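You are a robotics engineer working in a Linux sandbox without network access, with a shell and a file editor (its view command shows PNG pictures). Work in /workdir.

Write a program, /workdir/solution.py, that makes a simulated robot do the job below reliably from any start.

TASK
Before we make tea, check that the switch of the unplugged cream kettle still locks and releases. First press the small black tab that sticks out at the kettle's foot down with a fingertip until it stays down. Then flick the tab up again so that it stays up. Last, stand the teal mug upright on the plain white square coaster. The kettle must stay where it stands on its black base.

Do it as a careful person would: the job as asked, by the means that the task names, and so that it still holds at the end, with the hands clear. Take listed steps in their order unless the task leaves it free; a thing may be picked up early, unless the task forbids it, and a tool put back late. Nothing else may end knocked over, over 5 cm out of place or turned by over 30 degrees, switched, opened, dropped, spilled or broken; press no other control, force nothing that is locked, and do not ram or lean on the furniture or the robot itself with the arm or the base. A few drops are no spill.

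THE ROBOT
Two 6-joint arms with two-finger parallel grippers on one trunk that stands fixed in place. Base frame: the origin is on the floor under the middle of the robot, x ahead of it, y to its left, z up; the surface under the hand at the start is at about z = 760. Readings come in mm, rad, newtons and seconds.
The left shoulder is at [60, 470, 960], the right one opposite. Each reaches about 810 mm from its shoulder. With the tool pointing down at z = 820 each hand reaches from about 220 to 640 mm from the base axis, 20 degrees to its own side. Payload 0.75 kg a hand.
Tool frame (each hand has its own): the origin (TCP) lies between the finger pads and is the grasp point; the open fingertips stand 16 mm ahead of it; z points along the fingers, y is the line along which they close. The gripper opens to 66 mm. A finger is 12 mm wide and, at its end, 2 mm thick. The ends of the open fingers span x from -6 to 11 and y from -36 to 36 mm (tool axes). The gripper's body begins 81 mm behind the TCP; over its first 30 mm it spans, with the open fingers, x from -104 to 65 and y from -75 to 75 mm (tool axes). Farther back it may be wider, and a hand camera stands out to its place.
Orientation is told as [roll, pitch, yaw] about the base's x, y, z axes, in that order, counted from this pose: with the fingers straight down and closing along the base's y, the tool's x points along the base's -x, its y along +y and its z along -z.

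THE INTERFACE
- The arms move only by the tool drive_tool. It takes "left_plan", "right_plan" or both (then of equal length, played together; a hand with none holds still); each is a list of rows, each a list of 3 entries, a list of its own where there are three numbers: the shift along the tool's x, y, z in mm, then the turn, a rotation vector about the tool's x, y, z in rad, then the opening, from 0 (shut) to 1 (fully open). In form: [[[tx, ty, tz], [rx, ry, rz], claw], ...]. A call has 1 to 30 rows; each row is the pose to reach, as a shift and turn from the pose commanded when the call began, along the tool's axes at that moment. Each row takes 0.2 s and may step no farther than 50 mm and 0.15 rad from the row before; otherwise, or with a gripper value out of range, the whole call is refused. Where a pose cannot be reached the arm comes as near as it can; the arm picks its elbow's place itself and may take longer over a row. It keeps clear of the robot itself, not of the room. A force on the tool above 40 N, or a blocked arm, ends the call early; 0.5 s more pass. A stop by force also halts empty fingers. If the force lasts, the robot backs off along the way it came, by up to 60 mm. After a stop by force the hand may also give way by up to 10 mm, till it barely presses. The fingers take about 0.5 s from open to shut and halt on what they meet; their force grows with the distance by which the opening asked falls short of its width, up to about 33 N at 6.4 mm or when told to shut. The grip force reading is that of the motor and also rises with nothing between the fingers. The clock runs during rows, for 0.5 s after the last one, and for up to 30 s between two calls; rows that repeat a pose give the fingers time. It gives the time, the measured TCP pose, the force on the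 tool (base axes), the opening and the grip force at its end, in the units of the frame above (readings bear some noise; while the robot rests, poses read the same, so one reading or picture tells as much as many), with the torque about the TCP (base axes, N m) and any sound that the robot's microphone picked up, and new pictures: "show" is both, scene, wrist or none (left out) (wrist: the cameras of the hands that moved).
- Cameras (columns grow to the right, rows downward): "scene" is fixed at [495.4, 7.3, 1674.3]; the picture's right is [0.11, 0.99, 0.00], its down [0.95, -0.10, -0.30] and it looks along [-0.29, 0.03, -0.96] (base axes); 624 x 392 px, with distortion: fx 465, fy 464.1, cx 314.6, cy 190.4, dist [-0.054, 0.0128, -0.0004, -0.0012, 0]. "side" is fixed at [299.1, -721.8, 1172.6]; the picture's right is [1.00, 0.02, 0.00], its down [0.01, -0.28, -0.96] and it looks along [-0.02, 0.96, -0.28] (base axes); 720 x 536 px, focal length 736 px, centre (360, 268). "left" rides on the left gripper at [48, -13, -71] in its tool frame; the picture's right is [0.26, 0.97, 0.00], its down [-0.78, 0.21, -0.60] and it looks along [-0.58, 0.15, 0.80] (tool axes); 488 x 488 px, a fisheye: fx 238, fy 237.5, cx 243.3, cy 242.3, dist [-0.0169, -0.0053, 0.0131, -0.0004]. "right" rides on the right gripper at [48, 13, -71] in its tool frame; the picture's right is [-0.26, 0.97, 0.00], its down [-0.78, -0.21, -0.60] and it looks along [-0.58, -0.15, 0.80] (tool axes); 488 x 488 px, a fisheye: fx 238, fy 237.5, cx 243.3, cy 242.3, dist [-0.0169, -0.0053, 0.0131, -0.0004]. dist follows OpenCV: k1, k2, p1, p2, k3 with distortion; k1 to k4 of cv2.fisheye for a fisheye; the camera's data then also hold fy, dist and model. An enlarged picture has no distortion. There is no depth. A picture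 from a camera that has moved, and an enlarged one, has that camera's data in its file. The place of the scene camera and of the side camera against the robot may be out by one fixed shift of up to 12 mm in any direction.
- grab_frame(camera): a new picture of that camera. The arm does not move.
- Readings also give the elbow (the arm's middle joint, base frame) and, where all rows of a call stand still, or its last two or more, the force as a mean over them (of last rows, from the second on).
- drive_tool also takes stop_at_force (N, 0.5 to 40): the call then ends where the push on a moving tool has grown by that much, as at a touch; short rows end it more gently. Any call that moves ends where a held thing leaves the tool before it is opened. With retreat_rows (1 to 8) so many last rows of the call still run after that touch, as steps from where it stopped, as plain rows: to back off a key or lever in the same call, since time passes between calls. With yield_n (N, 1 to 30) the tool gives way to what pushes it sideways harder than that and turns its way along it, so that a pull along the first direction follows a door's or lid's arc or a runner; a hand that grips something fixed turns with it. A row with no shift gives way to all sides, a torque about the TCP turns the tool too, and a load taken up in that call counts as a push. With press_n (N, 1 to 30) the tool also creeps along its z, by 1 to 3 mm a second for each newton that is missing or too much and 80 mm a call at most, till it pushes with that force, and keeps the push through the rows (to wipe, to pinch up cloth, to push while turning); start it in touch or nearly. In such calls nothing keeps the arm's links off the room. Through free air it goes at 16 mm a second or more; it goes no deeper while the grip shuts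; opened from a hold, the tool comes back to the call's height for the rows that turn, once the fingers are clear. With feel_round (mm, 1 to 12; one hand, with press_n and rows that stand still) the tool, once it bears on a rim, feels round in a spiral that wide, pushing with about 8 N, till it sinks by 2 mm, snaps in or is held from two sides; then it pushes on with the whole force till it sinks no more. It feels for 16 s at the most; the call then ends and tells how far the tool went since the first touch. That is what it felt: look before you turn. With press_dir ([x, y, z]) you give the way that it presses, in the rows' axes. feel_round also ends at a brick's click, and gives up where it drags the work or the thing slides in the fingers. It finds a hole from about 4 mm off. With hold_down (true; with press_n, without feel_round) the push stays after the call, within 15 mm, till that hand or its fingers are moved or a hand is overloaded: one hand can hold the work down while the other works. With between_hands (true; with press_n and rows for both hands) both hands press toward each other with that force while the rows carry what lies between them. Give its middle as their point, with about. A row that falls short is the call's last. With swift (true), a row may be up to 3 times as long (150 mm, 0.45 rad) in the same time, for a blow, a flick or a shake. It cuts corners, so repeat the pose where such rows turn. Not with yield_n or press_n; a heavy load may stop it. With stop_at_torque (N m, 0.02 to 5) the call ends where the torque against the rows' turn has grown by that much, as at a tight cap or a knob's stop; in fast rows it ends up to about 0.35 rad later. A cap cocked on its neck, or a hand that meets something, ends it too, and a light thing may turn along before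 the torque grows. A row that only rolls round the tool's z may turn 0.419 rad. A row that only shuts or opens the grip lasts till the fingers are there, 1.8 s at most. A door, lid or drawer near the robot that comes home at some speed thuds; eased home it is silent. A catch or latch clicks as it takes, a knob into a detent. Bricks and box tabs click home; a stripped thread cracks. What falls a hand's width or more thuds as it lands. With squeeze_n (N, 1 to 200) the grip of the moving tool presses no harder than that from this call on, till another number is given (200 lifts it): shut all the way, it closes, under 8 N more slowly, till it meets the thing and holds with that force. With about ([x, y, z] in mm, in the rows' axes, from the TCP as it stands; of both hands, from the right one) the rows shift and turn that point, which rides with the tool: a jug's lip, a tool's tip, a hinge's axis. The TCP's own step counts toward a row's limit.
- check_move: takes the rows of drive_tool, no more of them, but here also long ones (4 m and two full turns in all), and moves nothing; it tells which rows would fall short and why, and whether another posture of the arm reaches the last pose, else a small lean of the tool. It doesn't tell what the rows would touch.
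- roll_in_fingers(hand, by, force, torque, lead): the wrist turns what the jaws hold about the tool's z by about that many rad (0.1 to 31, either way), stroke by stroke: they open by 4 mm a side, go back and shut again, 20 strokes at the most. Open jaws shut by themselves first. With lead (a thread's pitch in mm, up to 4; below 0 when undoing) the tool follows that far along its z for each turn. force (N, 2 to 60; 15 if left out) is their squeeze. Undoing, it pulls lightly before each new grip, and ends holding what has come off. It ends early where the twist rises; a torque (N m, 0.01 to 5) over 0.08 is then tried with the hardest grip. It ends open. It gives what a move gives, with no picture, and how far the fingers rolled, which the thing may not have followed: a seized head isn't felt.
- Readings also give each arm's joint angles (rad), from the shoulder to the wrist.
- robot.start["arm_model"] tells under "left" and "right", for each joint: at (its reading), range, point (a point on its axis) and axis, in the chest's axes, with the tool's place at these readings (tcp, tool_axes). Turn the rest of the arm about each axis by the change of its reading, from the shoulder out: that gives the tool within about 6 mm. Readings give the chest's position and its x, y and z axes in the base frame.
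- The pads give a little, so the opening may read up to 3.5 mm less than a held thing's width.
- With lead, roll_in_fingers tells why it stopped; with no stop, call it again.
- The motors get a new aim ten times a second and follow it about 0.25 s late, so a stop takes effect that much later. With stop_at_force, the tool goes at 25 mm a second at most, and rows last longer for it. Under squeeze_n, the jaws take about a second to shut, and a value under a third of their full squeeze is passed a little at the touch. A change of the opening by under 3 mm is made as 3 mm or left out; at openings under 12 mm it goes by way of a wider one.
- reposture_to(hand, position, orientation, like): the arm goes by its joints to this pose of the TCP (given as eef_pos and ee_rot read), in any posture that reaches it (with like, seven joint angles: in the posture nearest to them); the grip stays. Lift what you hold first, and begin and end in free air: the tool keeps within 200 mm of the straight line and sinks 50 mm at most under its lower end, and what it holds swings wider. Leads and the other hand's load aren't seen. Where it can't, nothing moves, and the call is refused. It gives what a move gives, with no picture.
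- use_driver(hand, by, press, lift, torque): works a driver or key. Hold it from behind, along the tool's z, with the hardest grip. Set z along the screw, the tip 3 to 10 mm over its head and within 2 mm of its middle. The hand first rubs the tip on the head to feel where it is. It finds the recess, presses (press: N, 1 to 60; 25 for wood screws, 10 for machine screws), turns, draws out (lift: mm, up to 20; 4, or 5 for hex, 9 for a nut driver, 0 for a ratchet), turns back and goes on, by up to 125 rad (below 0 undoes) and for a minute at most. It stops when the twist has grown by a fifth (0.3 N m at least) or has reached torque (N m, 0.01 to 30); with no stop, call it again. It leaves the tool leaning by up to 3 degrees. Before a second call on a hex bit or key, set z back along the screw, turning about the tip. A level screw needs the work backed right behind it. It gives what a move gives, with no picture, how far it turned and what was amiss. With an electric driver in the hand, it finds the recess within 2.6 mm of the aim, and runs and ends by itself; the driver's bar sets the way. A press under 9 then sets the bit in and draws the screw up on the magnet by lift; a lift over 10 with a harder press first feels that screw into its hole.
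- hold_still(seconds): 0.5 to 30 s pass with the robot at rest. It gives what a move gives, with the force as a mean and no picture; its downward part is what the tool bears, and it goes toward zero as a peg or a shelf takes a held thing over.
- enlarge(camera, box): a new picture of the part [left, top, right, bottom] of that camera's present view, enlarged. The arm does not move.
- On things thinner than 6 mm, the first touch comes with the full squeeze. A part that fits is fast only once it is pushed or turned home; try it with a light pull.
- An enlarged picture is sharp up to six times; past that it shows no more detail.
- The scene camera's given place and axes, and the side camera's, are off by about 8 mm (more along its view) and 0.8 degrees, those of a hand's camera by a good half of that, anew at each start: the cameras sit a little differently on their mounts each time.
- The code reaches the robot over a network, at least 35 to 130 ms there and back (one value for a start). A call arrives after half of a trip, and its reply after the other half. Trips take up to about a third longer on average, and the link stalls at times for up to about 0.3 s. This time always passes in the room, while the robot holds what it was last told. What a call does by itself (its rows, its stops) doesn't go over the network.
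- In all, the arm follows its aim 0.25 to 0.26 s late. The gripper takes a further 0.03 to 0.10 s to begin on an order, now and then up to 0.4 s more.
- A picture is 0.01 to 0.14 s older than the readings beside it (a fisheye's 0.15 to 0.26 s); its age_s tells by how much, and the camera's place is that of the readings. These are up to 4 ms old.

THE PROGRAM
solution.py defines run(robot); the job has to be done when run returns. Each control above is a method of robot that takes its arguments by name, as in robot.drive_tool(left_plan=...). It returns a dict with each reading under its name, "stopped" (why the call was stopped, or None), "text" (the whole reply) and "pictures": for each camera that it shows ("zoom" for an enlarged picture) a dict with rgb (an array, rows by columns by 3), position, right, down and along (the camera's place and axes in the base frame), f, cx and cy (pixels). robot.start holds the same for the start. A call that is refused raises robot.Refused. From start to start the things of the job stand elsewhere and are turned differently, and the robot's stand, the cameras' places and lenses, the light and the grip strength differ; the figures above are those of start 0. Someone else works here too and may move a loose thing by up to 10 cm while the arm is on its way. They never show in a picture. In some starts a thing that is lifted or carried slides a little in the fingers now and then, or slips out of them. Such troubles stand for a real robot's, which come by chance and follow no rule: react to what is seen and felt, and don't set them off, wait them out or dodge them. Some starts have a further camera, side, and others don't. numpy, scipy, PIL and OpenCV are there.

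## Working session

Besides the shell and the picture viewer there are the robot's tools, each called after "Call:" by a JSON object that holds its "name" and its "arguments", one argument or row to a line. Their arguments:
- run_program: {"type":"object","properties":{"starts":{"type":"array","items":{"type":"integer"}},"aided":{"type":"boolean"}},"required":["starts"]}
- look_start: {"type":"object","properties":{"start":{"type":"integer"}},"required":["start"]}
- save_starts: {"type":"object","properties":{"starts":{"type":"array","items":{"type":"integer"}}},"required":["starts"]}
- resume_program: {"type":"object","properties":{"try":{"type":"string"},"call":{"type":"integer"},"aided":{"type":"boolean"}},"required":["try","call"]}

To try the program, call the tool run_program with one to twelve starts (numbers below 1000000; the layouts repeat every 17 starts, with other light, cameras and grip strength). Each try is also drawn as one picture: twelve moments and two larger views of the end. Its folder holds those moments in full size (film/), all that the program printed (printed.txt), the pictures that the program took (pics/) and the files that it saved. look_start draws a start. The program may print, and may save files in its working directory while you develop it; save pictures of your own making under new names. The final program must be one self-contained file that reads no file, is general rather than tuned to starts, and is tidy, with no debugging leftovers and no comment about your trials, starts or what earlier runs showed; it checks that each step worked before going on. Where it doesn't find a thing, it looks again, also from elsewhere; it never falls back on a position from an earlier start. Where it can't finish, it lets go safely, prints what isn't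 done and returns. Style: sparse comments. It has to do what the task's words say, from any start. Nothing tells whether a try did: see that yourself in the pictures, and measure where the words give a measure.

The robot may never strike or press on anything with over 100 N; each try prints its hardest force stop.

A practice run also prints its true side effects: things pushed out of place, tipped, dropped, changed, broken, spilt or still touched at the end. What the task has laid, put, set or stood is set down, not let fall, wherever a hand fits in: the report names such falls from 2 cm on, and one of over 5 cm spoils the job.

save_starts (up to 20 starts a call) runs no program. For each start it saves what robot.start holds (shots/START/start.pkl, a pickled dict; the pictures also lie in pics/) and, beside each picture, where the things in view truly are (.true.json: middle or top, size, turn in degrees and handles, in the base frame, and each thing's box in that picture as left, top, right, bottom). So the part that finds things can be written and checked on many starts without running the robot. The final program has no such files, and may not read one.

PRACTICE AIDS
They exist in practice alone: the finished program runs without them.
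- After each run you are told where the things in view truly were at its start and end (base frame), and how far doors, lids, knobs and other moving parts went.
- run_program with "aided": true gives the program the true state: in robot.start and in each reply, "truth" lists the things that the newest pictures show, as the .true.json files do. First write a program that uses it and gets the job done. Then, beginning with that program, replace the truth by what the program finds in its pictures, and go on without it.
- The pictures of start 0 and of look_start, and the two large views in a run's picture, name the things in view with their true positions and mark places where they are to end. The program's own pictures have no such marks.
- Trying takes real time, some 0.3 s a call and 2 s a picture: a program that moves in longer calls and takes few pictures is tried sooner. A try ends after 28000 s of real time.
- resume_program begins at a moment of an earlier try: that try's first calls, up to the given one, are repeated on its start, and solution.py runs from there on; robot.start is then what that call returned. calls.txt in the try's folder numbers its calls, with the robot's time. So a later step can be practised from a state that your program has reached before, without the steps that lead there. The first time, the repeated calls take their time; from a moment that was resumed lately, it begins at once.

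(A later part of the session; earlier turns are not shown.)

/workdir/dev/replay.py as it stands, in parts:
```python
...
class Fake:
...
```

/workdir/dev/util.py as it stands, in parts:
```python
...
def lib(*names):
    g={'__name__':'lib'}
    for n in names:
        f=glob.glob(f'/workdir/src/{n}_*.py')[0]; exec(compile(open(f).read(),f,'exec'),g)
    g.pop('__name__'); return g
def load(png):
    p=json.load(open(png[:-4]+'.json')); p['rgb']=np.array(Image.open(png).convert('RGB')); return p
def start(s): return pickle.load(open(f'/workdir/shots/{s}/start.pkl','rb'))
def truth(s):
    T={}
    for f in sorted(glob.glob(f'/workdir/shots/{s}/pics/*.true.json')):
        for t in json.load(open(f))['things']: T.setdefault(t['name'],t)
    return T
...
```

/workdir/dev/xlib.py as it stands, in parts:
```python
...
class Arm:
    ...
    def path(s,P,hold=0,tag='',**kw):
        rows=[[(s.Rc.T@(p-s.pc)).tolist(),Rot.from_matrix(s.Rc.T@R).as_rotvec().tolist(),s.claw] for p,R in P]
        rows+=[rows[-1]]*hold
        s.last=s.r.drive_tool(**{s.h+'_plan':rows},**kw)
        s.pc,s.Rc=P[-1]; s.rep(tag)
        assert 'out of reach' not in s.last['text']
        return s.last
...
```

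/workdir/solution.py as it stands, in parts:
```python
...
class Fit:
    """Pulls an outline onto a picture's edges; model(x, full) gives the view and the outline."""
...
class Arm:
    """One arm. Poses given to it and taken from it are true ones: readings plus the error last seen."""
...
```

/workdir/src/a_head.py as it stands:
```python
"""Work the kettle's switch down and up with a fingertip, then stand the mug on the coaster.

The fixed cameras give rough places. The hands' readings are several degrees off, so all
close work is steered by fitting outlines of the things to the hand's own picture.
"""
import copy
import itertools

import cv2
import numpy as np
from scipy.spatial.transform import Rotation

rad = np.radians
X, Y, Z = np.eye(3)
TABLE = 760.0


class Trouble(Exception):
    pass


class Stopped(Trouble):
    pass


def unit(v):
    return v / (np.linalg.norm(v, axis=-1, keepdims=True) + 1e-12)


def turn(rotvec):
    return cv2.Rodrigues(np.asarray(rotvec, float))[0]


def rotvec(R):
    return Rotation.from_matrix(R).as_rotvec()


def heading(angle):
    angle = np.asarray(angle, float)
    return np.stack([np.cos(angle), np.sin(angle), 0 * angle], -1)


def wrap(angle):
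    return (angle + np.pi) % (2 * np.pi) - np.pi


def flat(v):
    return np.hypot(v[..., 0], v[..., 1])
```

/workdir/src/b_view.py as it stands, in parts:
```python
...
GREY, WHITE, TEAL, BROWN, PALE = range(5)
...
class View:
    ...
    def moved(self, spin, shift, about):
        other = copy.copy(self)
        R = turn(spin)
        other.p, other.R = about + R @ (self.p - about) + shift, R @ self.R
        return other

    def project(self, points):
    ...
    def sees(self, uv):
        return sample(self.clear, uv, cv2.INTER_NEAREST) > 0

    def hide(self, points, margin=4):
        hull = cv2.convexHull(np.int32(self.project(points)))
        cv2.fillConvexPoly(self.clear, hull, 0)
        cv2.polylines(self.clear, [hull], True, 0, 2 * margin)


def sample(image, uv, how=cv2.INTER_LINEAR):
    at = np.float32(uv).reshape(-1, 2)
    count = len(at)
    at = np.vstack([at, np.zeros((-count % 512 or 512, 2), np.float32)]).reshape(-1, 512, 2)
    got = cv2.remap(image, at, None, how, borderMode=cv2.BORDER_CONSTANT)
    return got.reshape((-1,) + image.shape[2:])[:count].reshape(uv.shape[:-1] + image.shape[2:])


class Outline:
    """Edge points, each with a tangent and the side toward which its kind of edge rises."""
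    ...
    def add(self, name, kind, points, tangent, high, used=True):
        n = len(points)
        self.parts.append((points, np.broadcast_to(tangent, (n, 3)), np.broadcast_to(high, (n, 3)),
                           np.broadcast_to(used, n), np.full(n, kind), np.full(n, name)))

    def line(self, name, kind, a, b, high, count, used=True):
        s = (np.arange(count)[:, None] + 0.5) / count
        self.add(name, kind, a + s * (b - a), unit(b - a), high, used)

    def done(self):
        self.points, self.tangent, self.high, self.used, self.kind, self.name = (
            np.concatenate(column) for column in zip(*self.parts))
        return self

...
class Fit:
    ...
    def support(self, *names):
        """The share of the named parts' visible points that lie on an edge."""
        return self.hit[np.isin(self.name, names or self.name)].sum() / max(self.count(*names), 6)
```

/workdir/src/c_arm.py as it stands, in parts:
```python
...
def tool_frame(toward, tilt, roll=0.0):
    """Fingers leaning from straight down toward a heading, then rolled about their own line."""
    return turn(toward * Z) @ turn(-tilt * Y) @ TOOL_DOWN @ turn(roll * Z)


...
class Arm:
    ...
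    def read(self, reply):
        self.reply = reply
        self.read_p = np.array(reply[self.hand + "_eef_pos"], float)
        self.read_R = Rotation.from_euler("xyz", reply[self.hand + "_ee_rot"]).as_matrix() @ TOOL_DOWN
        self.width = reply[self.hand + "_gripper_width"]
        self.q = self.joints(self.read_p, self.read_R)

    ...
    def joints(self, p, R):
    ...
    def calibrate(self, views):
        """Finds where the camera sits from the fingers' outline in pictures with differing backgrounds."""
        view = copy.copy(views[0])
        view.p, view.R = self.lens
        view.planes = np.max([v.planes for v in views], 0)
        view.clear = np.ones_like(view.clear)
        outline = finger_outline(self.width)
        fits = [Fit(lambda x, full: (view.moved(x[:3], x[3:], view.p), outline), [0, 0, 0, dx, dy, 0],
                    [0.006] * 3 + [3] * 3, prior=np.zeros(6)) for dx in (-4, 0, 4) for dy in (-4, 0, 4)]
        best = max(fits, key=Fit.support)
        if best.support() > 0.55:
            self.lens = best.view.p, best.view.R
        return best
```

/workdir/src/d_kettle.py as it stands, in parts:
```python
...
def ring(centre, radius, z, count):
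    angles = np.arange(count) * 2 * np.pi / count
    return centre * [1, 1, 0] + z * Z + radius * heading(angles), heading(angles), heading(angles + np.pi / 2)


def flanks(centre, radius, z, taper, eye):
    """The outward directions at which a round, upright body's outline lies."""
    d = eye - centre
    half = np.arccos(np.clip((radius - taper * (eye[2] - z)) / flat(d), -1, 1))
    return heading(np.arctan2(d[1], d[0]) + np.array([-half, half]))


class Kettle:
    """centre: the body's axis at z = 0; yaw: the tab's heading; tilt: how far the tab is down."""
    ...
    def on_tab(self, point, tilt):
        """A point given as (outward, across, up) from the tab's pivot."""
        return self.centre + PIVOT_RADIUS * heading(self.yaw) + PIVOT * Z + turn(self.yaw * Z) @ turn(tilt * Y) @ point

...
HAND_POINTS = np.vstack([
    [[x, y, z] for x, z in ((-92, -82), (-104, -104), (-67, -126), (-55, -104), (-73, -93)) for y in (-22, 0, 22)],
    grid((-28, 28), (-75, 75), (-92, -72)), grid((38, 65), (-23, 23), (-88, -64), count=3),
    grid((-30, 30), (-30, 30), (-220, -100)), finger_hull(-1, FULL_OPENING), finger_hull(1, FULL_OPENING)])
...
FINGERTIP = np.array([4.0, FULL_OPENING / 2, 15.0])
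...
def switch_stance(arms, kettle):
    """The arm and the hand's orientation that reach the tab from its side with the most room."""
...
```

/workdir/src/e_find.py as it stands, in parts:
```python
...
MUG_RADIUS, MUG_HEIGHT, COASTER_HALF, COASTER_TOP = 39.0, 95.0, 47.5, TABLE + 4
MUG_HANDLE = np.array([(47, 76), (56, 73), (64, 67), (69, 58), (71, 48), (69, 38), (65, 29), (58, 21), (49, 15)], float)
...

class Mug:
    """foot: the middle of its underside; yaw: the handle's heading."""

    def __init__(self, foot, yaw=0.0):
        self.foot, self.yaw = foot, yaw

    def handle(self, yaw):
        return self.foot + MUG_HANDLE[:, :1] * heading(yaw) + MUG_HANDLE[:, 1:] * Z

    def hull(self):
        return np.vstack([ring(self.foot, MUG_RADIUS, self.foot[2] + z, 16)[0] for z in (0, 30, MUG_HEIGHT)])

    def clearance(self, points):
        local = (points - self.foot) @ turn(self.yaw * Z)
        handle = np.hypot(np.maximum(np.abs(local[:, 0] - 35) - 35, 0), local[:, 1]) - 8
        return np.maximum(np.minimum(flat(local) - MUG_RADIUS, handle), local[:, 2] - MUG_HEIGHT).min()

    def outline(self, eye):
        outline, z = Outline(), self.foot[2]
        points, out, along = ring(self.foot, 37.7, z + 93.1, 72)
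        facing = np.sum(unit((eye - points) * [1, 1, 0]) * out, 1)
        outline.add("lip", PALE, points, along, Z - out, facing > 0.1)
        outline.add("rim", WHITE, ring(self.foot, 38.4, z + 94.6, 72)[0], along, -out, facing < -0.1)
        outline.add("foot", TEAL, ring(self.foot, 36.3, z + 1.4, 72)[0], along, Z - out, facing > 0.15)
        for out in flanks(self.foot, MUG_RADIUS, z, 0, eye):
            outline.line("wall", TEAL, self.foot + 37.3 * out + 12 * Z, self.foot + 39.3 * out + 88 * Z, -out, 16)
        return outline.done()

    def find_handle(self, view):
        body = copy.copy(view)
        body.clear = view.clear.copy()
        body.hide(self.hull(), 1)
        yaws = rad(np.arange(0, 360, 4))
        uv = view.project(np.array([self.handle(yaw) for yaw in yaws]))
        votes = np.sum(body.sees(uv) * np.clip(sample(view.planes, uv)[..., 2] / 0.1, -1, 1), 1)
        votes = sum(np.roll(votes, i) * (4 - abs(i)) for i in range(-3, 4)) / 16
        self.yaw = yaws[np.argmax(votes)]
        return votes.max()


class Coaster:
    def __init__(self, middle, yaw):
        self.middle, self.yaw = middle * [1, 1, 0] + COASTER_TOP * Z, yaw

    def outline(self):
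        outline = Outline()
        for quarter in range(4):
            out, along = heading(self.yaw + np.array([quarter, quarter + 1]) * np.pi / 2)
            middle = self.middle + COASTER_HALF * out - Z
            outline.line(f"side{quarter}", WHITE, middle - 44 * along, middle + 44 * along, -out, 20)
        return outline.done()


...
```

```bash
cd /workdir; cat dev/build.sh dev/trace.py dev/x5.py dev/replay.py dev/util.py dev/plan.py
```

```text
#!/bin/bash
# build.sh parts... : letters are src parts, anything else is a file
cd /workdir; : > solution.py
for p in "$@"; do if [ ${#p} = 1 ]; then cat src/${p}_*.py; else cat $p; fi >> solution.py; done
python -m py_compile solution.py


import pickle
np.set_printoptions(precision=1, suppress=True, linewidth=200)
LOG = []


class Spy:
    def __init__(self, robot):
        self._r, self.start = robot, robot.start
        LOG.append(("start", {}, robot.start))

    def __getattr__(self, name):
        def call(**kw):
            r = getattr(self._r, name)(**kw)
            LOG.append((name, kw, r))
            extra = [l for l in r["text"].split("\n") if not l.startswith(("left_", "right_", "t:", "chest", "left joints", "right joints"))]
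            if name == "drive_tool" and any(l.strip() for l in extra):
                print("   text:", " | ".join(extra)[:200])
            return r
        return call


def dump():
    pickle.dump(LOG, open("log.pkl", "wb"))


def things():
    T = {}
    for _, _, r in LOG:
        T.update({t["name"]: t for t in r.get("truth", [])})
    return T


def see(arm, kettle, first=False, tag=''):
    view = arm.look()
    if first:
        starts = [np.r_[0.05 * (a * view.R[:, 0] + b * view.R[:, 1]), np.zeros(9)] for a in (-1, 0, 1) for b in (-1, 0, 1)]
        fit, k = fit_kettle(view, arm.p, kettle, [.05] * 3 + [6] * 3 + [8, 8, .04, .01, .5, .5], starts, (14, 10, 7, 5, 4, 3, 2))
    else:
        starts = [np.eye(12)[9] * (t - kettle.tilt) for t in (0, TAB_DOWN / 2, TAB_DOWN)]
        fit, k = fit_kettle(view, arm.p, kettle, [.015] * 3 + [3] * 3 + [1, 1, .01, .3, 1, 1], starts, (8, 5, 4, 3, 2))
    arm.correct(fit.x[:3], fit.x[3:6])
    tip = turn(-k.yaw * Z) @ (arm.p + arm.R @ FINGERTIP - k.on_tab(np.zeros(3), 0))
    T = things()
    print(tag, 'tip', tip, 'tilt %.1f true %.1f' % (np.degrees(k.tilt), T['kettle switch']['now']), 'sup %.2f %.2f n%d' % (fit.support(), fit.support('tab'), fit.count('tab')),
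          'd', fit.x[:6] * [57, 57, 57, 1, 1, 1], 'off', k.base_offset[:2], 'K', T['kettle']['centre'], T['kettle']['yaw'], 'F', np.array(arm.reply[arm.hand + '_force']))
    return k


def run(robot):
    robot = Spy(robot)
    arms = Arm(robot, 'left'), Arm(robot, 'right')
    try:
        T = things(); kettle = Kettle(np.array(T['kettle base']['centre'], float), rad(-65))
        for a in arms:
            views = [View(robot.start['pictures'][a.hand])]
            a.go(a.p * [1, 1, 0] + 1100 * Z); views.append(a.look())
            a.go(np.array([330, a.side * 450, 1100.]), R=tool_frame(0, 0)); views.append(a.look())
            print('cal', a.calibrate(views).support())
        robot.grab_frame(camera='scene')
        arm, R = switch_stance(arms, kettle)
        p, Rv = viewpoint(arm, kettle, R)
        arm.go(*overhead(arm.p, p), R=Rv)
        kettle = see(arm, kettle, True, 'view')
        at = lambda q, tilt=0: kettle.on_tab(TOUCH, tilt) + turn(kettle.yaw * Z) @ np.array(q, float) - R @ FINGERTIP
        arm.go(at([12, 0, 50]), R=R); kettle = see(arm, kettle, tag='hover')
        arm.go(at([0, 0, 25]), R=R, speed=60); kettle = see(arm, kettle, tag='25')
        for h in (12, 6, 3, 0, -2, -4, -6, -8, -10):
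            arm.go(at([0, 0, h]), R=R, speed=40); kettle = see(arm, kettle, tag='h%d' % h)
            if things()['kettle switch']['now'] > 13: break
        arm.go(at([0, 0, 12]), R=R, speed=40); kettle = see(arm, kettle, tag='off')
        print('calls', len(LOG) - 1)
    finally:
        dump()
import sys; sys.path.insert(0,'/workdir/dev')
from util import *
class Fake:
    def __init__(s,start): s.start=start; s.next=None
    def grab_frame(s,camera): return s.next
def looks(g,run,hand,calibrate=4,raw=False):
    """(arm snapshot, view, truth) for each wrist picture of a logged run"""
    import copy
    log=pickle.load(open(f'/workdir/runs/{run}/log.pkl','rb')); f=Fake(log[0][2]); a=g['Arm'](f,hand)
    if calibrate:
        V=[g['View'](log[0][2]['pictures'][hand])]+[g['View'](r['pictures'][hand]) for n,kw,r in log if n=='grab_frame' and kw['camera']==hand][:calibrate-1]
        a.cal=a.calibrate(V)
    out=[]; T={}
    for n,kw,r in log:
        T.update({t['name']:t for t in r.get('truth',[])})
        if 't' in r: a.read(r)
        if n=='grab_frame' and kw['camera']==hand:
            f.next=r; out.append((copy.copy(a),a.look(),dict(T)))
    return out
import sys, glob, json, pickle, os
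from PIL import Image
import numpy as np
np.set_printoptions(precision=2,suppress=True,linewidth=200)
def lib(*names):
    g={'__name__':'lib'}
    for n in names:
        f=glob.glob(f'/workdir/src/{n}_*.py')[0]; exec(compile(open(f).read(),f,'exec'),g)
    g.pop('__name__'); return g
def load(png):
    p=json.load(open(png[:-4]+'.json')); p['rgb']=np.array(Image.open(png).convert('RGB')); return p
def start(s): return pickle.load(open(f'/workdir/shots/{s}/start.pkl','rb'))
def truth(s):
    T={}
    for f in sorted(glob.glob(f'/workdir/shots/{s}/pics/*.true.json')):
        for t in json.load(open(f))['things']: T.setdefault(t['name'],t)
    return T
def show(view,outline,hit=None,S=2,box=None,mask=True,label=None):
    import cv2
    im=np.clip(view.rgb,0,255).astype(np.uint8)
    if mask: im[view.clear==0]=im[view.clear==0]//2+np.array([0,0,60],np.uint8)
    im=cv2.resize(im,None,fx=S,fy=S,interpolation=cv2.INTER_CUBIC)
    if outline is not None:
      uv=view.project(outline.points)
      for i,(u,ok) in enumerate(zip(uv,outline.used&view.sees(uv))):
        if ok: cv2.circle(im,tuple(int(a) for a in np.round(((u+.5)*S-.5)*16)),20,(0,255,0) if hit is None or hit[i]>.5 else (255,0,0),-1,cv2.LINE_AA,4)
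    if box=='auto':
        u=uv[outline.used&view.sees(uv)]; c=(u.min(0)+u.max(0))/2; h=(u.max(0)-u.min(0)).max()/2+12; box=[c[0]-h,c[1]-h,c[0]+h,c[1]+h]
    if box is not None: im=np.array(Image.fromarray(im).crop([int(b*S) for b in box]))
    if label: im=im.copy(); cv2.putText(im,label,(4,16),0,.55,(255,255,0),1,cv2.LINE_AA)
    return im
def mont(ims,cols,H,out='/workdir/pics/a.png'):
    ims=[Image.fromarray(i) for i in ims]; ims=[i.resize((int(i.width*H/i.height),H),Image.LANCZOS) for i in ims]; W=max(i.width for i in ims)
    M=Image.new('RGB',(W*cols,H*((len(ims)+cols-1)//cols)))
    for k,i in enumerate(ims): M.paste(i,((k%cols)*W,(k//cols)*H))
    M.save(out)
def bundle(g,jobs,shape,ssig,reaches=(4,3,2,2,2),verbose=True):
    """jobs: list of dict(model=f(x,shape,full),x,sigma,prior). Joint fit of shared shape."""
    shape=np.array(shape,float); s0=shape.copy(); ssig=np.array(ssig,float); fr=np.flatnonzero(ssig)
    for reach in reaches:
        Hs=np.eye(len(fr)); bs=(s0-shape)[fr]/ssig[fr]
        for j in jobs:
            f=g['Fit'](lambda x,full:j['model'](x,shape,full),j['x'],j['sigma'],(reach,reach),prior=j['prior']); j['x']=f.x; j['fit']=f
            view,o=f.view,f.outline; uv,n=o.in_picture(view); off,rise=g['find_edges'](view,uv,n,o.kind,reach)
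            w=(o.used&view.sees(uv))*np.clip((rise-.03)/.08,0,1)/(1+(off/max(.7,reach*.4))**2)**2
            sg=np.array(j['sigma'],float); xf=np.flatnonzero(sg); cols=[]
            for i in xf:
                x=f.x.copy(); x[i]+=1e-3*sg[i]; v,oo=j['model'](x,shape,False); cols.append(1e3*((v.project(oo.points)-uv)*n).sum(1))
            for i in fr:
                s=shape.copy(); s[i]+=1e-3*ssig[i]; v,oo=j['model'](f.x,s,False); cols.append(1e3*((v.project(oo.points)-uv)*n).sum(1))
            J=np.array(cols).T; H=J.T@(J*w[:,None]); b=J.T@(w*off); m=len(xf)
            H[:m,:m]+=np.eye(m); b[:m]+=(np.array(j['prior'])-f.x)[xf]/sg[xf]
            A=np.linalg.solve(H[:m,:m],H[:m,m:]); Hs+=H[m:,m:]-H[m:,:m]@A; bs+=b[m:]-A.T@b[:m]
        shape[fr]+=np.linalg.solve(Hs,bs)*ssig[fr]
        if verbose: print(reach,shape,'support',np.mean([j['fit'].support() for j in jobs]).round(2))
    print('sd',np.sqrt(np.diag(np.linalg.inv(Hs)))*ssig[fr])
    return shape
import sys,time; sys.path.insert(0,'dev')
from replay import *
g=lib('a','b','c','d'); globals().update(g)
def put(a,p,R): a.read_p,a.read_R=p,R; a.q=a.joints(p,R)
def chk(a,k,pts,R):
    Q=list(a.route(pts,R,150)); sl=min(min((q-JOINT_LOW).min(),(JOINT_HIGH-q).min()) for q in Q)
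    cl=min(k.clearance(p+HAND_POINTS@Rr.T) for p,Rr in map(a.pose_at,Q)); put(a,pts[-1],R); return '%5.2f/%3.0f'%(sl,cl)
for K in[(400,170),(350,170),(400,220),(350,220),(400,270),(350,270),(420,195),(330,195),(420,290),(330,150)]:
    A=[Arm(Fake(start(0)),h) for h in('left','right')]; k=Kettle(np.r_[K,0.],rad(-65)); t=time.time()
    for a in A: put(a,np.array([330,a.side*450,1100.]),tool_frame(0,0))
    a,R=switch_stance(A,k); p,Rv=viewpoint(a,k,R); t=time.time()-t
    z=R[:,2]; print(K,a.hand,'head',np.degrees(np.arctan2(z[1],z[0])).round(),'tilt',np.degrees(np.arccos(-z[2])).round(),'yz',R[2,0].round(2),'view',p,np.degrees(rotvec(Rv@R.T)),
      chk(a,k,overhead(a.p,p),Rv),chk(a,k,[k.on_tab(TOUCH+[12,0,50],0)-R@FINGERTIP],R),chk(a,k,[k.on_tab(TOUCH,0)-R@FINGERTIP],R),a.q,'%.1fs'%t)
```

View /workdir/start0/pics/000_scene.png

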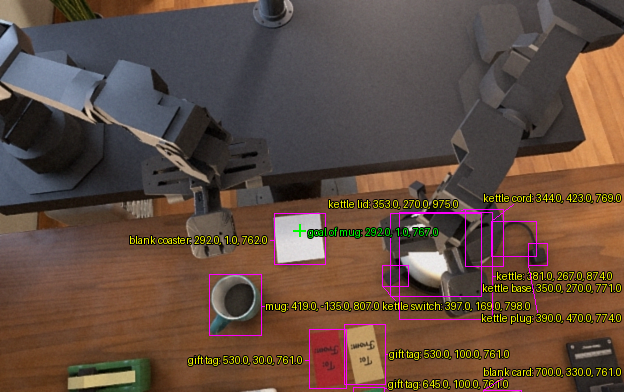

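```bash
cd /workdir; python - <<'E'
import sys; sys.path.insert(0,'dev')
from util import *
for s in range(17):
    T=truth(s); st=start(s)
    if s==0:
        for k,v in T.items(): print(k,v)
    print(s,'K',T['kettle base']['centre'][:2],'M',[ (v['centre'][:2],v.get('yaw')) for k,v in T.items() if 'mug' in k],'C',[(v.get('centre',v.get('top'))[:2],v.get('yaw')) for k,v in T.items() if 'coaster' in k], st['left_eef_pos'],st['right_eef_pos'], 'side' in st['pictures'], [k for k in T if not any(w in k for w in('kettle','mug','coaster'))])
E
```

```text
kettle switch {'name': 'kettle switch', 'centre': [397.0, 169.0, 798.0], 'handles': [[399.0, 164.0, 802.0]], 'moves': 'turns', 'axis': [0.91, 0.42, 0.0], 'pivot': [380.0, 204.0, 798.0], 'now': 0.0, 'shut_open': [0.0, 14.0], 'box': [211, 129, 252, 150]}
mug {'name': 'mug', 'centre': [419.0, -135.0, 807.0], 'size': [116.0, 78.0, 95.0], 'yaw': -41.0, 'tilt': 0, 'foot_top_z': [760.0, 855.0], 'handles': [[459.0, -170.0, 815.0]], 'box': [-14, 54, 92, 161]}
blank coaster {'name': 'blank coaster', 'centre': [292.0, 1.0, 762.0], 'size': [95.0, 95.0, 4.0], 'yaw': 0.0, 'tilt': 0, 'foot_top_z': [760.0, 764.0], 'box': [79, -8, 184, 95]}
kettle lid {'name': 'kettle lid', 'centre': [353.0, 270.0, 975.0], 'handles': [[337.0, 271.0, 998.0]], 'moves': 'turns', 'axis': [0.09, 1.0, 0.0], 'pivot': [411.0, 265.0, 975.0], 'now': -0.0, 'shut_open': [0.0, 82.0], 'box': [288, 92, 452, 265]}
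kettle {'name': 'kettle', 'centre': [381.0, 267.0, 874.0], 'size': [219.0, 156.0, 196.0], 'yaw': -5.0, 'tilt': 0, 'foot_top_z': [776.0, 972.0], 'handles': [[475.0, 259.0, 889.0]], 'box': [249, 54, 465, 294]}
kettle base {'name': 'kettle base', 'centre': [350.0, 270.0, 771.0], 'size': [179.0, 179.0, 23.0], 'yaw': -5.0, 'tilt': 0, 'foot_top_z': [760.0, 783.0], 'box': [241, 63, 365, 186]}
gift tag {'name': 'gift tag', 'centre': [530.0, 100.0, 761.0], 'size': [55.0, 100.0, 1.0], 'yaw': -86.0, 'tilt': 0, 'foot_top_z': [760.0, 761.0], 'box': [146, 166, 183, 228]}
kettle cord {'name': 'kettle cord', 'centre': [344.0, 423.0, 769.0], 'corners': [[376.0, 356.0, 769.0], [366.0, 470.0, 777.0], [322.0, 458.0, 771.0], [376.0, 356.0, 769.0]], 'top_z': 777.0}
kettle plug {'name': 'kettle plug', 'centre': [390.0, 470.0, 774.0], 'size': [26.0, 30.0, 28.0], 'yaw': -90.0, 'tilt': 0, 'foot_top_z': [760.0, 788.0]}
blank card {'name': 'blank card', 'centre': [700.0, 215.0, 761.0], 'size': [100.0, 135.0, 1.0], 'yaw': -89.0, 'tilt': 0, 'foot_top_z': [760.0, 761.0], 'box': [177, 254, 237, 306]}
seal press lever {'name': 'seal press lever', 'centre': [637.0, 530.0, 912.0], 'handles': [[619.0, 530.0, 927.0]], 'moves': 'turns', 'axis': [0.0, -1.0, 0.0], 'pivot': [715.0, 530.0, 847.0], 'now': -0.0, 'shut_open': [0.0, 38.0]}
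0 K [350.0, 270.0] M [([419.0, -135.0], -41.0)] C [([292.0, 1.0], 0.0)] [373.7, 188.6, 1028.0] [276.6, -87.9, 1081.8] True ['gift tag', 'blank card', 'seal press lever']
1 K [400.0, 220.0] M [([474.0, -110.0], -73.0)] C [([305.0, -26.0], -160.0)] [314.0, 164.4, 1093.2] [323.8, -142.3, 1028.0] True ['gift tag']
2 K [400.0, 270.0] M [([504.0, -96.0], -17.0)] C [([338.0, -41.0], -10.0)] [312.1, 167.2, 1086.1] [345.3, -77.1, 1026.6] True ['gift tag', 'embosser plate']
3 K [400.0, 270.0] M [([437.0, -126.0], 177.0)] C [([421.0, 2.0], -70.0)] [344.2, 238.0, 1067.9] [331.8, -123.6, 1055.1] True ['gift tag', 'tape dispenser']
4 K [350.0, 270.0] M [([415.0, -125.0], 41.0)] C [([268.0, -67.0], 89.0)] [365.7, 203.2, 1028.0] [277.8, -82.0, 1059.9] True ['gift tag', 'blank card', 'seal press lever']
5 K [400.0, 220.0] M [([534.0, -156.0], -130.0)] C [([426.0, -13.0], 94.0)] [329.6, 129.8, 1053.7] [267.7, -111.4, 1068.0] True ['gift tag']
6 K [350.0, 270.0] M [([406.0, 58.0], -1.0)] C [([256.0, 40.0], 72.0)] [403.7, 400.8, 1060.8] [347.4, -67.5, 1027.2] True ['seal press lever', 'gift tag', 'seal press ram', 'embosser plate', 'seal press', 'hole punch lever', 'blank card']
7 K [400.0, 220.0] M [([390.0, -164.0], -13.0)] C [([460.0, 37.0], -8.0)] [270.9, 104.3, 1089.5] [327.9, -133.0, 1027.9] True ['gift tag']
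8 K [350.0, 170.0] M [([377.0, -71.0], -48.0)] C [([255.0, -12.0], 6.0)] [371.7, 192.5, 1027.5] [336.4, -110.7, 1028.1] True ['gift tag', 'seal press lever', 'card table left drawer', 'blank card', 'embosser plate']
9 K [350.0, 220.0] M [([448.0, -189.0], -143.0)] C [([404.0, 12.0], 98.0)] [267.0, 114.2, 1075.3] [319.0, -153.8, 1028.6] True ['gift tag', 'embosser plate', 'tape dispenser']
10 K [350.0, 220.0] M [([360.0, -147.0], -166.0)] C [([288.0, -38.0], -169.0)] [269.9, 107.9, 1065.5] [320.3, -151.3, 1028.3] True ['gift tag', 'embosser plate', 'tape dispenser']
11 K [400.0, 220.0] M [([403.0, -165.0], -91.0)] C [([409.0, -23.0], -85.0)] [372.9, 189.6, 1027.7] [317.3, -157.2, 1076.0] True ['gift tag', 'seal press lever']
12 K [400.0, 220.0] M [([366.0, -177.0], -113.0)] C [([392.0, -11.0], -164.0)] [271.8, 101.8, 1077.0] [334.5, -115.5, 1028.1] True ['gift tag']
13 K [400.0, 170.0] M [([457.0, -92.0], -104.0)] C [([331.0, -184.0], -51.0)] [283.2, 64.5, 1070.7] [313.1, -165.1, 1065.1] True ['gift tag']
14 K [350.0, 170.0] M [([441.0, -170.0], -50.0)] C [([270.0, -26.0], 140.0)] [276.0, 89.8, 1059.6] [306.8, -176.8, 1074.6] True ['gift tag']
15 K [350.0, 270.0] M [([477.0, -94.0], 162.0)] C [([270.0, -14.0], 151.0)] [312.1, 167.9, 1065.8] [346.0, -71.9, 1026.6] True ['gift tag', 'embosser plate', 'tape dispenser']
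16 K [350.0, 270.0] M [([350.0, -110.0], -145.0)] C [([359.0, 42.0], 4.0)] [305.2, 180.4, 1099.1] [339.1, -101.5, 1026.9] True ['gift tag', 'embosser plate', 'tape dispenser']
```

```bash
cd /workdir; python - <<'E'
import re
s=open('src/c_arm.py').read()
old=s[s.index("        fits = [Fit(lambda x, full: (view.moved(x[:3], x[3:], view.p), outline)"):]
new='''        fits = [Fit(lambda x, full: (view.moved(x[:3], x[3:], view.p), outline), [0, 0, 0, *shift],
                    [0.008] * 3 + [5] * 3, (14, 10, 7, 5, 4, 3, 2), np.zeros(6))
                for shift in itertools.product((0, -6, 6), repeat=3)]
        best = max(fits, key=Fit.support)
        if best.support() > 0.7:
            self.lens = best.view.p, best.view.R
        return best


'''
open('src/c_arm.py','w').write(s.replace(old,new))
E
cat > dev/tcal.py <<'E'
import sys,time; sys.path.insert(0,'dev')
from replay import *
g=lib('a','b','c','d')
ims=[]
for run in sys.argv[1:]:
    log=pickle.load(open(f'runs/{run}/log.pkl','rb'))
    for hand in('left','right'):
        a=g['Arm'](Fake(log[0][2]),hand)
        V=[g['View'](log[0][2]['pictures'][hand])]+[g['View'](r['pictures'][hand]) for n,kw,r in log if n=='grab_frame' and kw['camera']==hand][:2]
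        t=time.time(); f=a.calibrate(V); print(run,hand,len(V),'%.2f'%f.support(),f.x*[57,57,57,1,1,1],'%.1fs'%(time.time()-t))
E
python dev/tcal.py 007_start0 007_start2 007_start5 008_start0 008_start13
python - <<'E'
import sys,time; sys.path.insert(0,'/workdir/dev')
from replay import *
g=lib('a','b','c','d')
for s in range(17):
    st=start(s); o=[]
    for hand in('left','right'):
        a=g['Arm'](Fake(st),hand); f=a.calibrate([g['View'](st['pictures'][hand])]); o.append('%.2f %s'%(f.support(),np.round(f.x*[57,57,57,1,1,1],1)))
    print(s,*o)
E
```

```text
007_start0 left 3 0.97 [ 0.09 -0.02  0.04  0.1  -2.26  3.85] 0.3s
007_start0 right 3 0.97 [-0.02 -0.03  0.16  0.27  1.57 -1.47] 0.3s
007_start2 left 3 0.93 [-0.07  0.14 -0.16 -3.27  3.15  2.17] 0.3s
007_start2 right 3 1.00 [ 0.04  0.11 -0.13  4.94 -1.59 -3.  ] 0.3s
007_start5 left 3 0.96 [-0.05 -0.19 -0.11 -3.86  0.2   1.  ] 0.3s
007_start5 right 3 0.98 [ 0.2   0.06 -0.05 -0.35  3.25 -1.17] 0.2s
008_start0 left 3 0.93 [ 0.08  0.01  0.03  0.08 -2.22  3.9 ] 0.3s
008_start0 right 3 0.96 [-0.06 -0.08  0.1   0.34  1.43 -1.38] 0.3s
008_start13 left 3 0.92 [ 0.22  0.06 -0.19 -7.29  5.39 11.72] 0.2s
008_start13 right 3 0.98 [ 0.26  0.26 -0.18  4.58 -0.95  1.64] 0.2s
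0 0.36 [-0.   0.1  0.2 -0.  -2.1  3.9] 0.90 [-0.  -0.   0.1  0.3  1.5 -1.4]
1 0.62 [ 0.   0.1  0.   6.8  4.1 -7.1] 0.80 [-0.3  0.   0.2  0.8  3.1  2.5]
2 0.57 [ 0.   0.1  0.1 -3.5  3.3  2.7] 1.00 [ 0.   0.1 -0.1  4.9 -1.6 -2.8]
3 0.65 [0.1 0.  0.1 0.1 0.6 0.1] 0.66 [ 0.   0.  -0.  -5.4 -0.9  4.8]
4 0.45 [ 0.1  0.1 -0.  -2.   1.1  3.7] 0.89 [-0.1 -0.1 -0.1  1.1  3.3 -8.9]
5 0.33 [ 0.3 -0.1 -0.4 -3.4  0.7 -6.8] 0.65 [ 0.  -0.  -0.  -0.1  3.1 -1.5]
6 0.76 [ 0.2  0.1 -0.1 -2.3 -0.6  5.8] 0.86 [-0.1 -0.   0.1 -0.4  2.   2.3]
7 0.38 [-0.  -0.   0.1  0.1 -2.2 -1.4] 0.71 [ 0.   0.1  0.3 -4.2 -4.1  0.1]
8 0.56 [ 0.1 -0.1 -0.1 -4.5 -2.1  5.7] 0.86 [-0.1 -0.1  0.5  0.2 -2.9 -7.6]
9 0.31 [-0.  -0.2 -0.  -6.4  4.9 -1.2] 0.73 [-0.3 -0.   0.3 -5.3  0.4  5. ]
10 0.41 [ 0.   0.1 -0.1  5.9  5.1  1.5] 0.88 [-0.   0.  -0.1  0.  -1.7  3.3]
11 0.54 [-0.   0.1  0.3 -3.  -0.1  2.4] 0.80 [-0.   0.1  0.2 -4.4  0.5  1.8]
12 0.48 [-0.1  0.1  0.2  1.3  5.   6.3] 0.91 [-0.1  0.1  0.1  0.8 -3.8  4. ]
13 0.35 [-0.2  0.1  0.4 -5.6  6.4  6.4] 0.61 [ 0.1  0.2 -0.1  4.8 -0.9  1.3]
14 0.44 [ 0.1  0.1  0.1  1.4 -6.  -0. ] 0.82 [-0.2  0.2  0.2  4.   2.1  0.4]
15 0.44 [ 0.   0.2 -0.  -1.6  5.   6.8] 0.90 [-0.3  0.1  0.  -3.5  5.1 -2. ]
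16 0.56 [-0.1  0.1  0.4 -5.4 -1.6  3.2] 0.98 [-0.1  0.   0.3  5.4 -0.6 -6.8]
```

```bash
cd /workdir; cat > dev/plan2.py <<'E'
import sys,time; sys.path.insert(0,'dev')
from replay import *
g=lib('a','b','c','d','e'); globals().update(g)
def put(a,p,R): a.read_p,a.read_R=p,R; a.q=a.joints(p,R)
for s in range(17):
    T=truth(s); A=[Arm(Fake(start(0)),h) for h in('left','right')]; k=Kettle(np.array(T['kettle base']['centre']),rad(-65))
    m=Mug(np.r_[T['mug']['centre'][:2],760.],rad(T['mug']['yaw']))
    for a in A: put(a,np.array([330,a.side*450,1100.]),tool_frame(0,0))
    a,R=switch_stance(A,k); f=unit(R[:,2]*[1,1,0])
    tips=[k.on_tab(np.array([43,-6,-26.5]),0)-22*f,k.on_tab(np.array([43,-6,-26.5]),0),k.on_tab(np.array([44,0,16.]),0)-32*f,k.on_tab(np.array([56,0,50.]),0)]
    P=np.vstack([t-R@FINGERTIP+HAND_POINTS@R.T for t in tips])
    worst=min(Mug(m.foot,y).clearance(P) for y in np.arange(0,6.3,.2))
    z=R[:,2]
    print(s,a.hand,'slant',np.degrees(np.arctan2(z[1],z[0])).round()+65,'tilt',np.degrees(np.arccos(-z[2])).round(),'xz',R[2,0].round(2),'mug %.0f any-handle %.0f'%(m.clearance(P),worst),'low body %.0f'%(P.reshape(4,-1,3)[:,:-24,2].min()-760),'low finger %.1f'%(P[:,2].min()-760),'kettle %.0f'%k.clearance(P))
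E
python dev/plan2.py
```

```text
0 left slant 125.0 tilt 55.0 xz -0.14 mug 104 any-handle 70 low body 24 low finger 8.9 kettle 28
1 left slant 110.0 tilt 55.0 xz -0.0 mug 80 any-handle 42 low body 27 low finger 9.5 kettle 17
2 left slant 120.0 tilt 55.0 xz -0.14 mug 109 any-handle 70 low body 24 low finger 8.9 kettle 30
3 left slant 120.0 tilt 55.0 xz -0.14 mug 89 any-handle 59 low body 24 low finger 8.9 kettle 30
4 left slant 125.0 tilt 55.0 xz -0.14 mug 94 any-handle 61 low body 24 low finger 8.9 kettle 28
5 left slant 110.0 tilt 55.0 xz -0.0 mug 146 any-handle 108 low body 27 low finger 9.5 kettle 17
6 left slant 125.0 tilt 55.0 xz -0.14 mug -36 any-handle -36 low body 24 low finger 8.9 kettle 28
7 left slant 110.0 tilt 55.0 xz -0.0 mug 95 any-handle 56 low body 27 low finger 9.5 kettle 17
8 left slant 110.0 tilt 55.0 xz -0.0 mug -16 any-handle -16 low body 27 low finger 9.5 kettle 17
9 left slant 115.0 tilt 55.0 xz -0.14 mug 151 any-handle 112 low body 24 low finger 8.9 kettle 25
10 left slant 115.0 tilt 55.0 xz -0.14 mug 74 any-handle 44 low body 24 low finger 8.9 kettle 25
11 left slant 110.0 tilt 55.0 xz -0.0 mug 100 any-handle 65 low body 27 low finger 9.5 kettle 17
12 left slant 110.0 tilt 55.0 xz -0.0 mug 94 any-handle 55 low body 27 low finger 9.5 kettle 17
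13 right slant 140.0 tilt 50.0 xz -0.26 mug -1 any-handle -8 low body 31 low finger 8.6 kettle 25
14 left slant 110.0 tilt 55.0 xz -0.0 mug 95 any-handle 59 low body 27 low finger 9.5 kettle 17
15 left slant 125.0 tilt 55.0 xz -0.14 mug 91 any-handle 73 low body 24 low finger 8.9 kettle 28
16 left slant 125.0 tilt 55.0 xz -0.14 mug 50 any-handle 27 low body 24 low finger 8.9 kettle 28
```

```bash
cd /workdir; python - <<'E'
s=open('src/e_find.py').read()
a=s.index("class Mug:"); b=s.index("class Coaster:")
new='''class Mug:
    """foot: the middle of its underside; axes: toward the handle, across, up."""

    def __init__(self, foot, axes=np.eye(3)):
        self.foot, self.axes = foot, axes

    @property
    def lean(self):
        return np.arccos(min(self.axes[2, 2], 1.0))

    def moved(self, R, shift, about):
        return Mug(about + R @ (self.foot - about) + shift, R @ self.axes)

    def hull(self):
        return self.foot + np.vstack([ring(ORIGIN, MUG_RADIUS, z, 24)[0] for z in (0, 30, 70, MUG_HEIGHT)]) @ self.axes.T

    def handle(self, spread=(0,)):
        return self.foot + np.vstack([MUG_HANDLE[:, :1] * heading(rad(a)) + MUG_HANDLE[:, 1:] * Z for a in spread]) @ self.axes.T

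    def clearance(self, points):
        """The distance to the mug with its handle turned any way."""
        d = points - self.foot
        return np.minimum(np.maximum(flat(d) - MUG_RADIUS, d[:, 2] - MUG_HEIGHT), np.maximum(flat(d) - 77, d[:, 2] - 80)).min()

    def mask(self, view):
        view = copy.copy(view)
        view.clear = view.clear.copy()
        view.hide(self.hull(), 2)
        view.hide(self.handle((-9, 9)), 5)
        return view

    def outline(self, eye):
        outline, eye = Outline(), (eye - self.foot) @ self.axes
        points, out, along = ring(ORIGIN, 37.7, 93.1, 72)
        facing = np.sum(unit((eye - points) * [1, 1, 0]) * out, 1)
        outline.add("lip", PALE, points, along, Z - out, facing > 0.1)
        outline.add("rim", WHITE, ring(ORIGIN, 38.4, 94.6, 72)[0], along, -out, facing < -0.1)
        outline.add("foot", TEAL, ring(ORIGIN, 36.3, 1.4, 72)[0], along, Z - out, facing > 0.15)
        for out in flanks(ORIGIN, MUG_RADIUS, 0, 0, eye):
            outline.line("wall", TEAL, 37.3 * out + 12 * Z, 39.3 * out + 88 * Z, -out, 16)
        outline.done()
        outline.points = self.foot + outline.points @ self.axes.T
        outline.tangent, outline.high = outline.tangent @ self.axes.T, outline.high @ self.axes.T
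        return outline

    def find_handle(self, view):
        """Turns the mug to where its handle shows; a handle that doesn't show stays, if it may be hidden there."""
        body = copy.copy(view)
        body.clear = view.clear.copy()
        body.hide(self.hull(), 1)
        turns = np.arange(0, 360, 4)
        uv = view.project(self.handle(turns)).reshape(len(turns), -1, 2)
        votes = np.sum(body.sees(uv) * np.clip(sample(view.planes, uv)[..., 2] / 0.1, -1, 1), 1)
        votes = sum(np.roll(votes, i) * (4 - abs(i)) for i in range(-3, 4)) / 16 + 0.3 * np.cos(rad(turns))
        self.axes = self.axes @ turn(rad(turns[np.argmax(votes)]) * Z)


'''
s=s[:a]+new+s[b:]
open('src/e_find.py','w').write(s)
s=open('src/a_head.py').read()
s=s.replace("X, Y, Z = np.eye(3)\n","X, Y, Z = np.eye(3)\nORIGIN = np.zeros(3)\n")
open('src/a_head.py','w').write(s)
E
tail -c 200 src/e_find.py | cat -A | tail -4; tail -c 100 src/d_kettle.py | cat -A | tail -4; tail -c 100 src/b_view.py | cat -A | tail -4; cat dev/tfind.py
```

```text
    fit, kettle = fit_kettle(fit.view, centre + TABLE * Z, kettle, [0.005, 0.005, 0, 0, 0, 3, 5, 5, 0.05, 0, 0, 0], [0], (3, 2, 2))$
    return fit.support() * min(fit.count() / 50, 1), kettle, fit$
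$
$
hes, prior) for start in starts), key=lambda fit: fit.hit.sum())$
    return best, changed(best.x)$
$
$
       return self.hit[np.isin(self.name, names or self.name)].sum() / max(self.count(*names), 6)$
$
$
import sys,time; sys.path.insert(0,'dev')
from replay import *
g=lib('a','b','c','d','e'); globals().update(g)
def test(tag,v,T,ims=None):
    t=time.time(); out=tag
    q,k,f=find_kettle(v); K=np.array(T['kettle base']['centre'])
    out+=' K %.2f %s'%(q,k and '%s %4.0f'%(np.round((k.centre-K)[:2]),np.degrees(wrap(k.yaw-rad(-65)))))
    if ims is not None: ims.append(show(f.view,f.outline,f.hit,3,'auto',label=tag) if f else np.uint8(v.rgb))
    q,k,f=find_mug(v); m=T['mug']; M=np.array(m['centre'])-19*heading(rad(m['yaw']))
    out+=' | M %.2f %s'%(q,k and '%s %4.0f'%(np.round((k.foot-M)[:2]),np.degrees(wrap(k.yaw-rad(m['yaw'])))))
    q,k,f=find_coaster(v); m=T['blank coaster']
    out+=' | C %.2f %s'%(q,k and '%s %4.0f'%(np.round((k.middle-m['centre'])[:2]),np.degrees(wrap(4*(k.yaw-rad(m['yaw']))))/4))
    print(out,'%.1fs'%(time.time()-t))
if __name__=='__main__':
  for s in range(17): test(str(s),View(start(s)['pictures'][sys.argv[1]]),truth(s))
  if sys.argv[1]=='scene':
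   for run in sorted(glob.glob('runs/00[78]*')):
    log=pickle.load(open(run+'/log.pkl','rb')); r=[r for n,kw,r in log if kw.get('camera')=='scene'][0]; test(run[5:],View(r['pictures']['scene']),truth(int(run.split('start')[1])%17))
```

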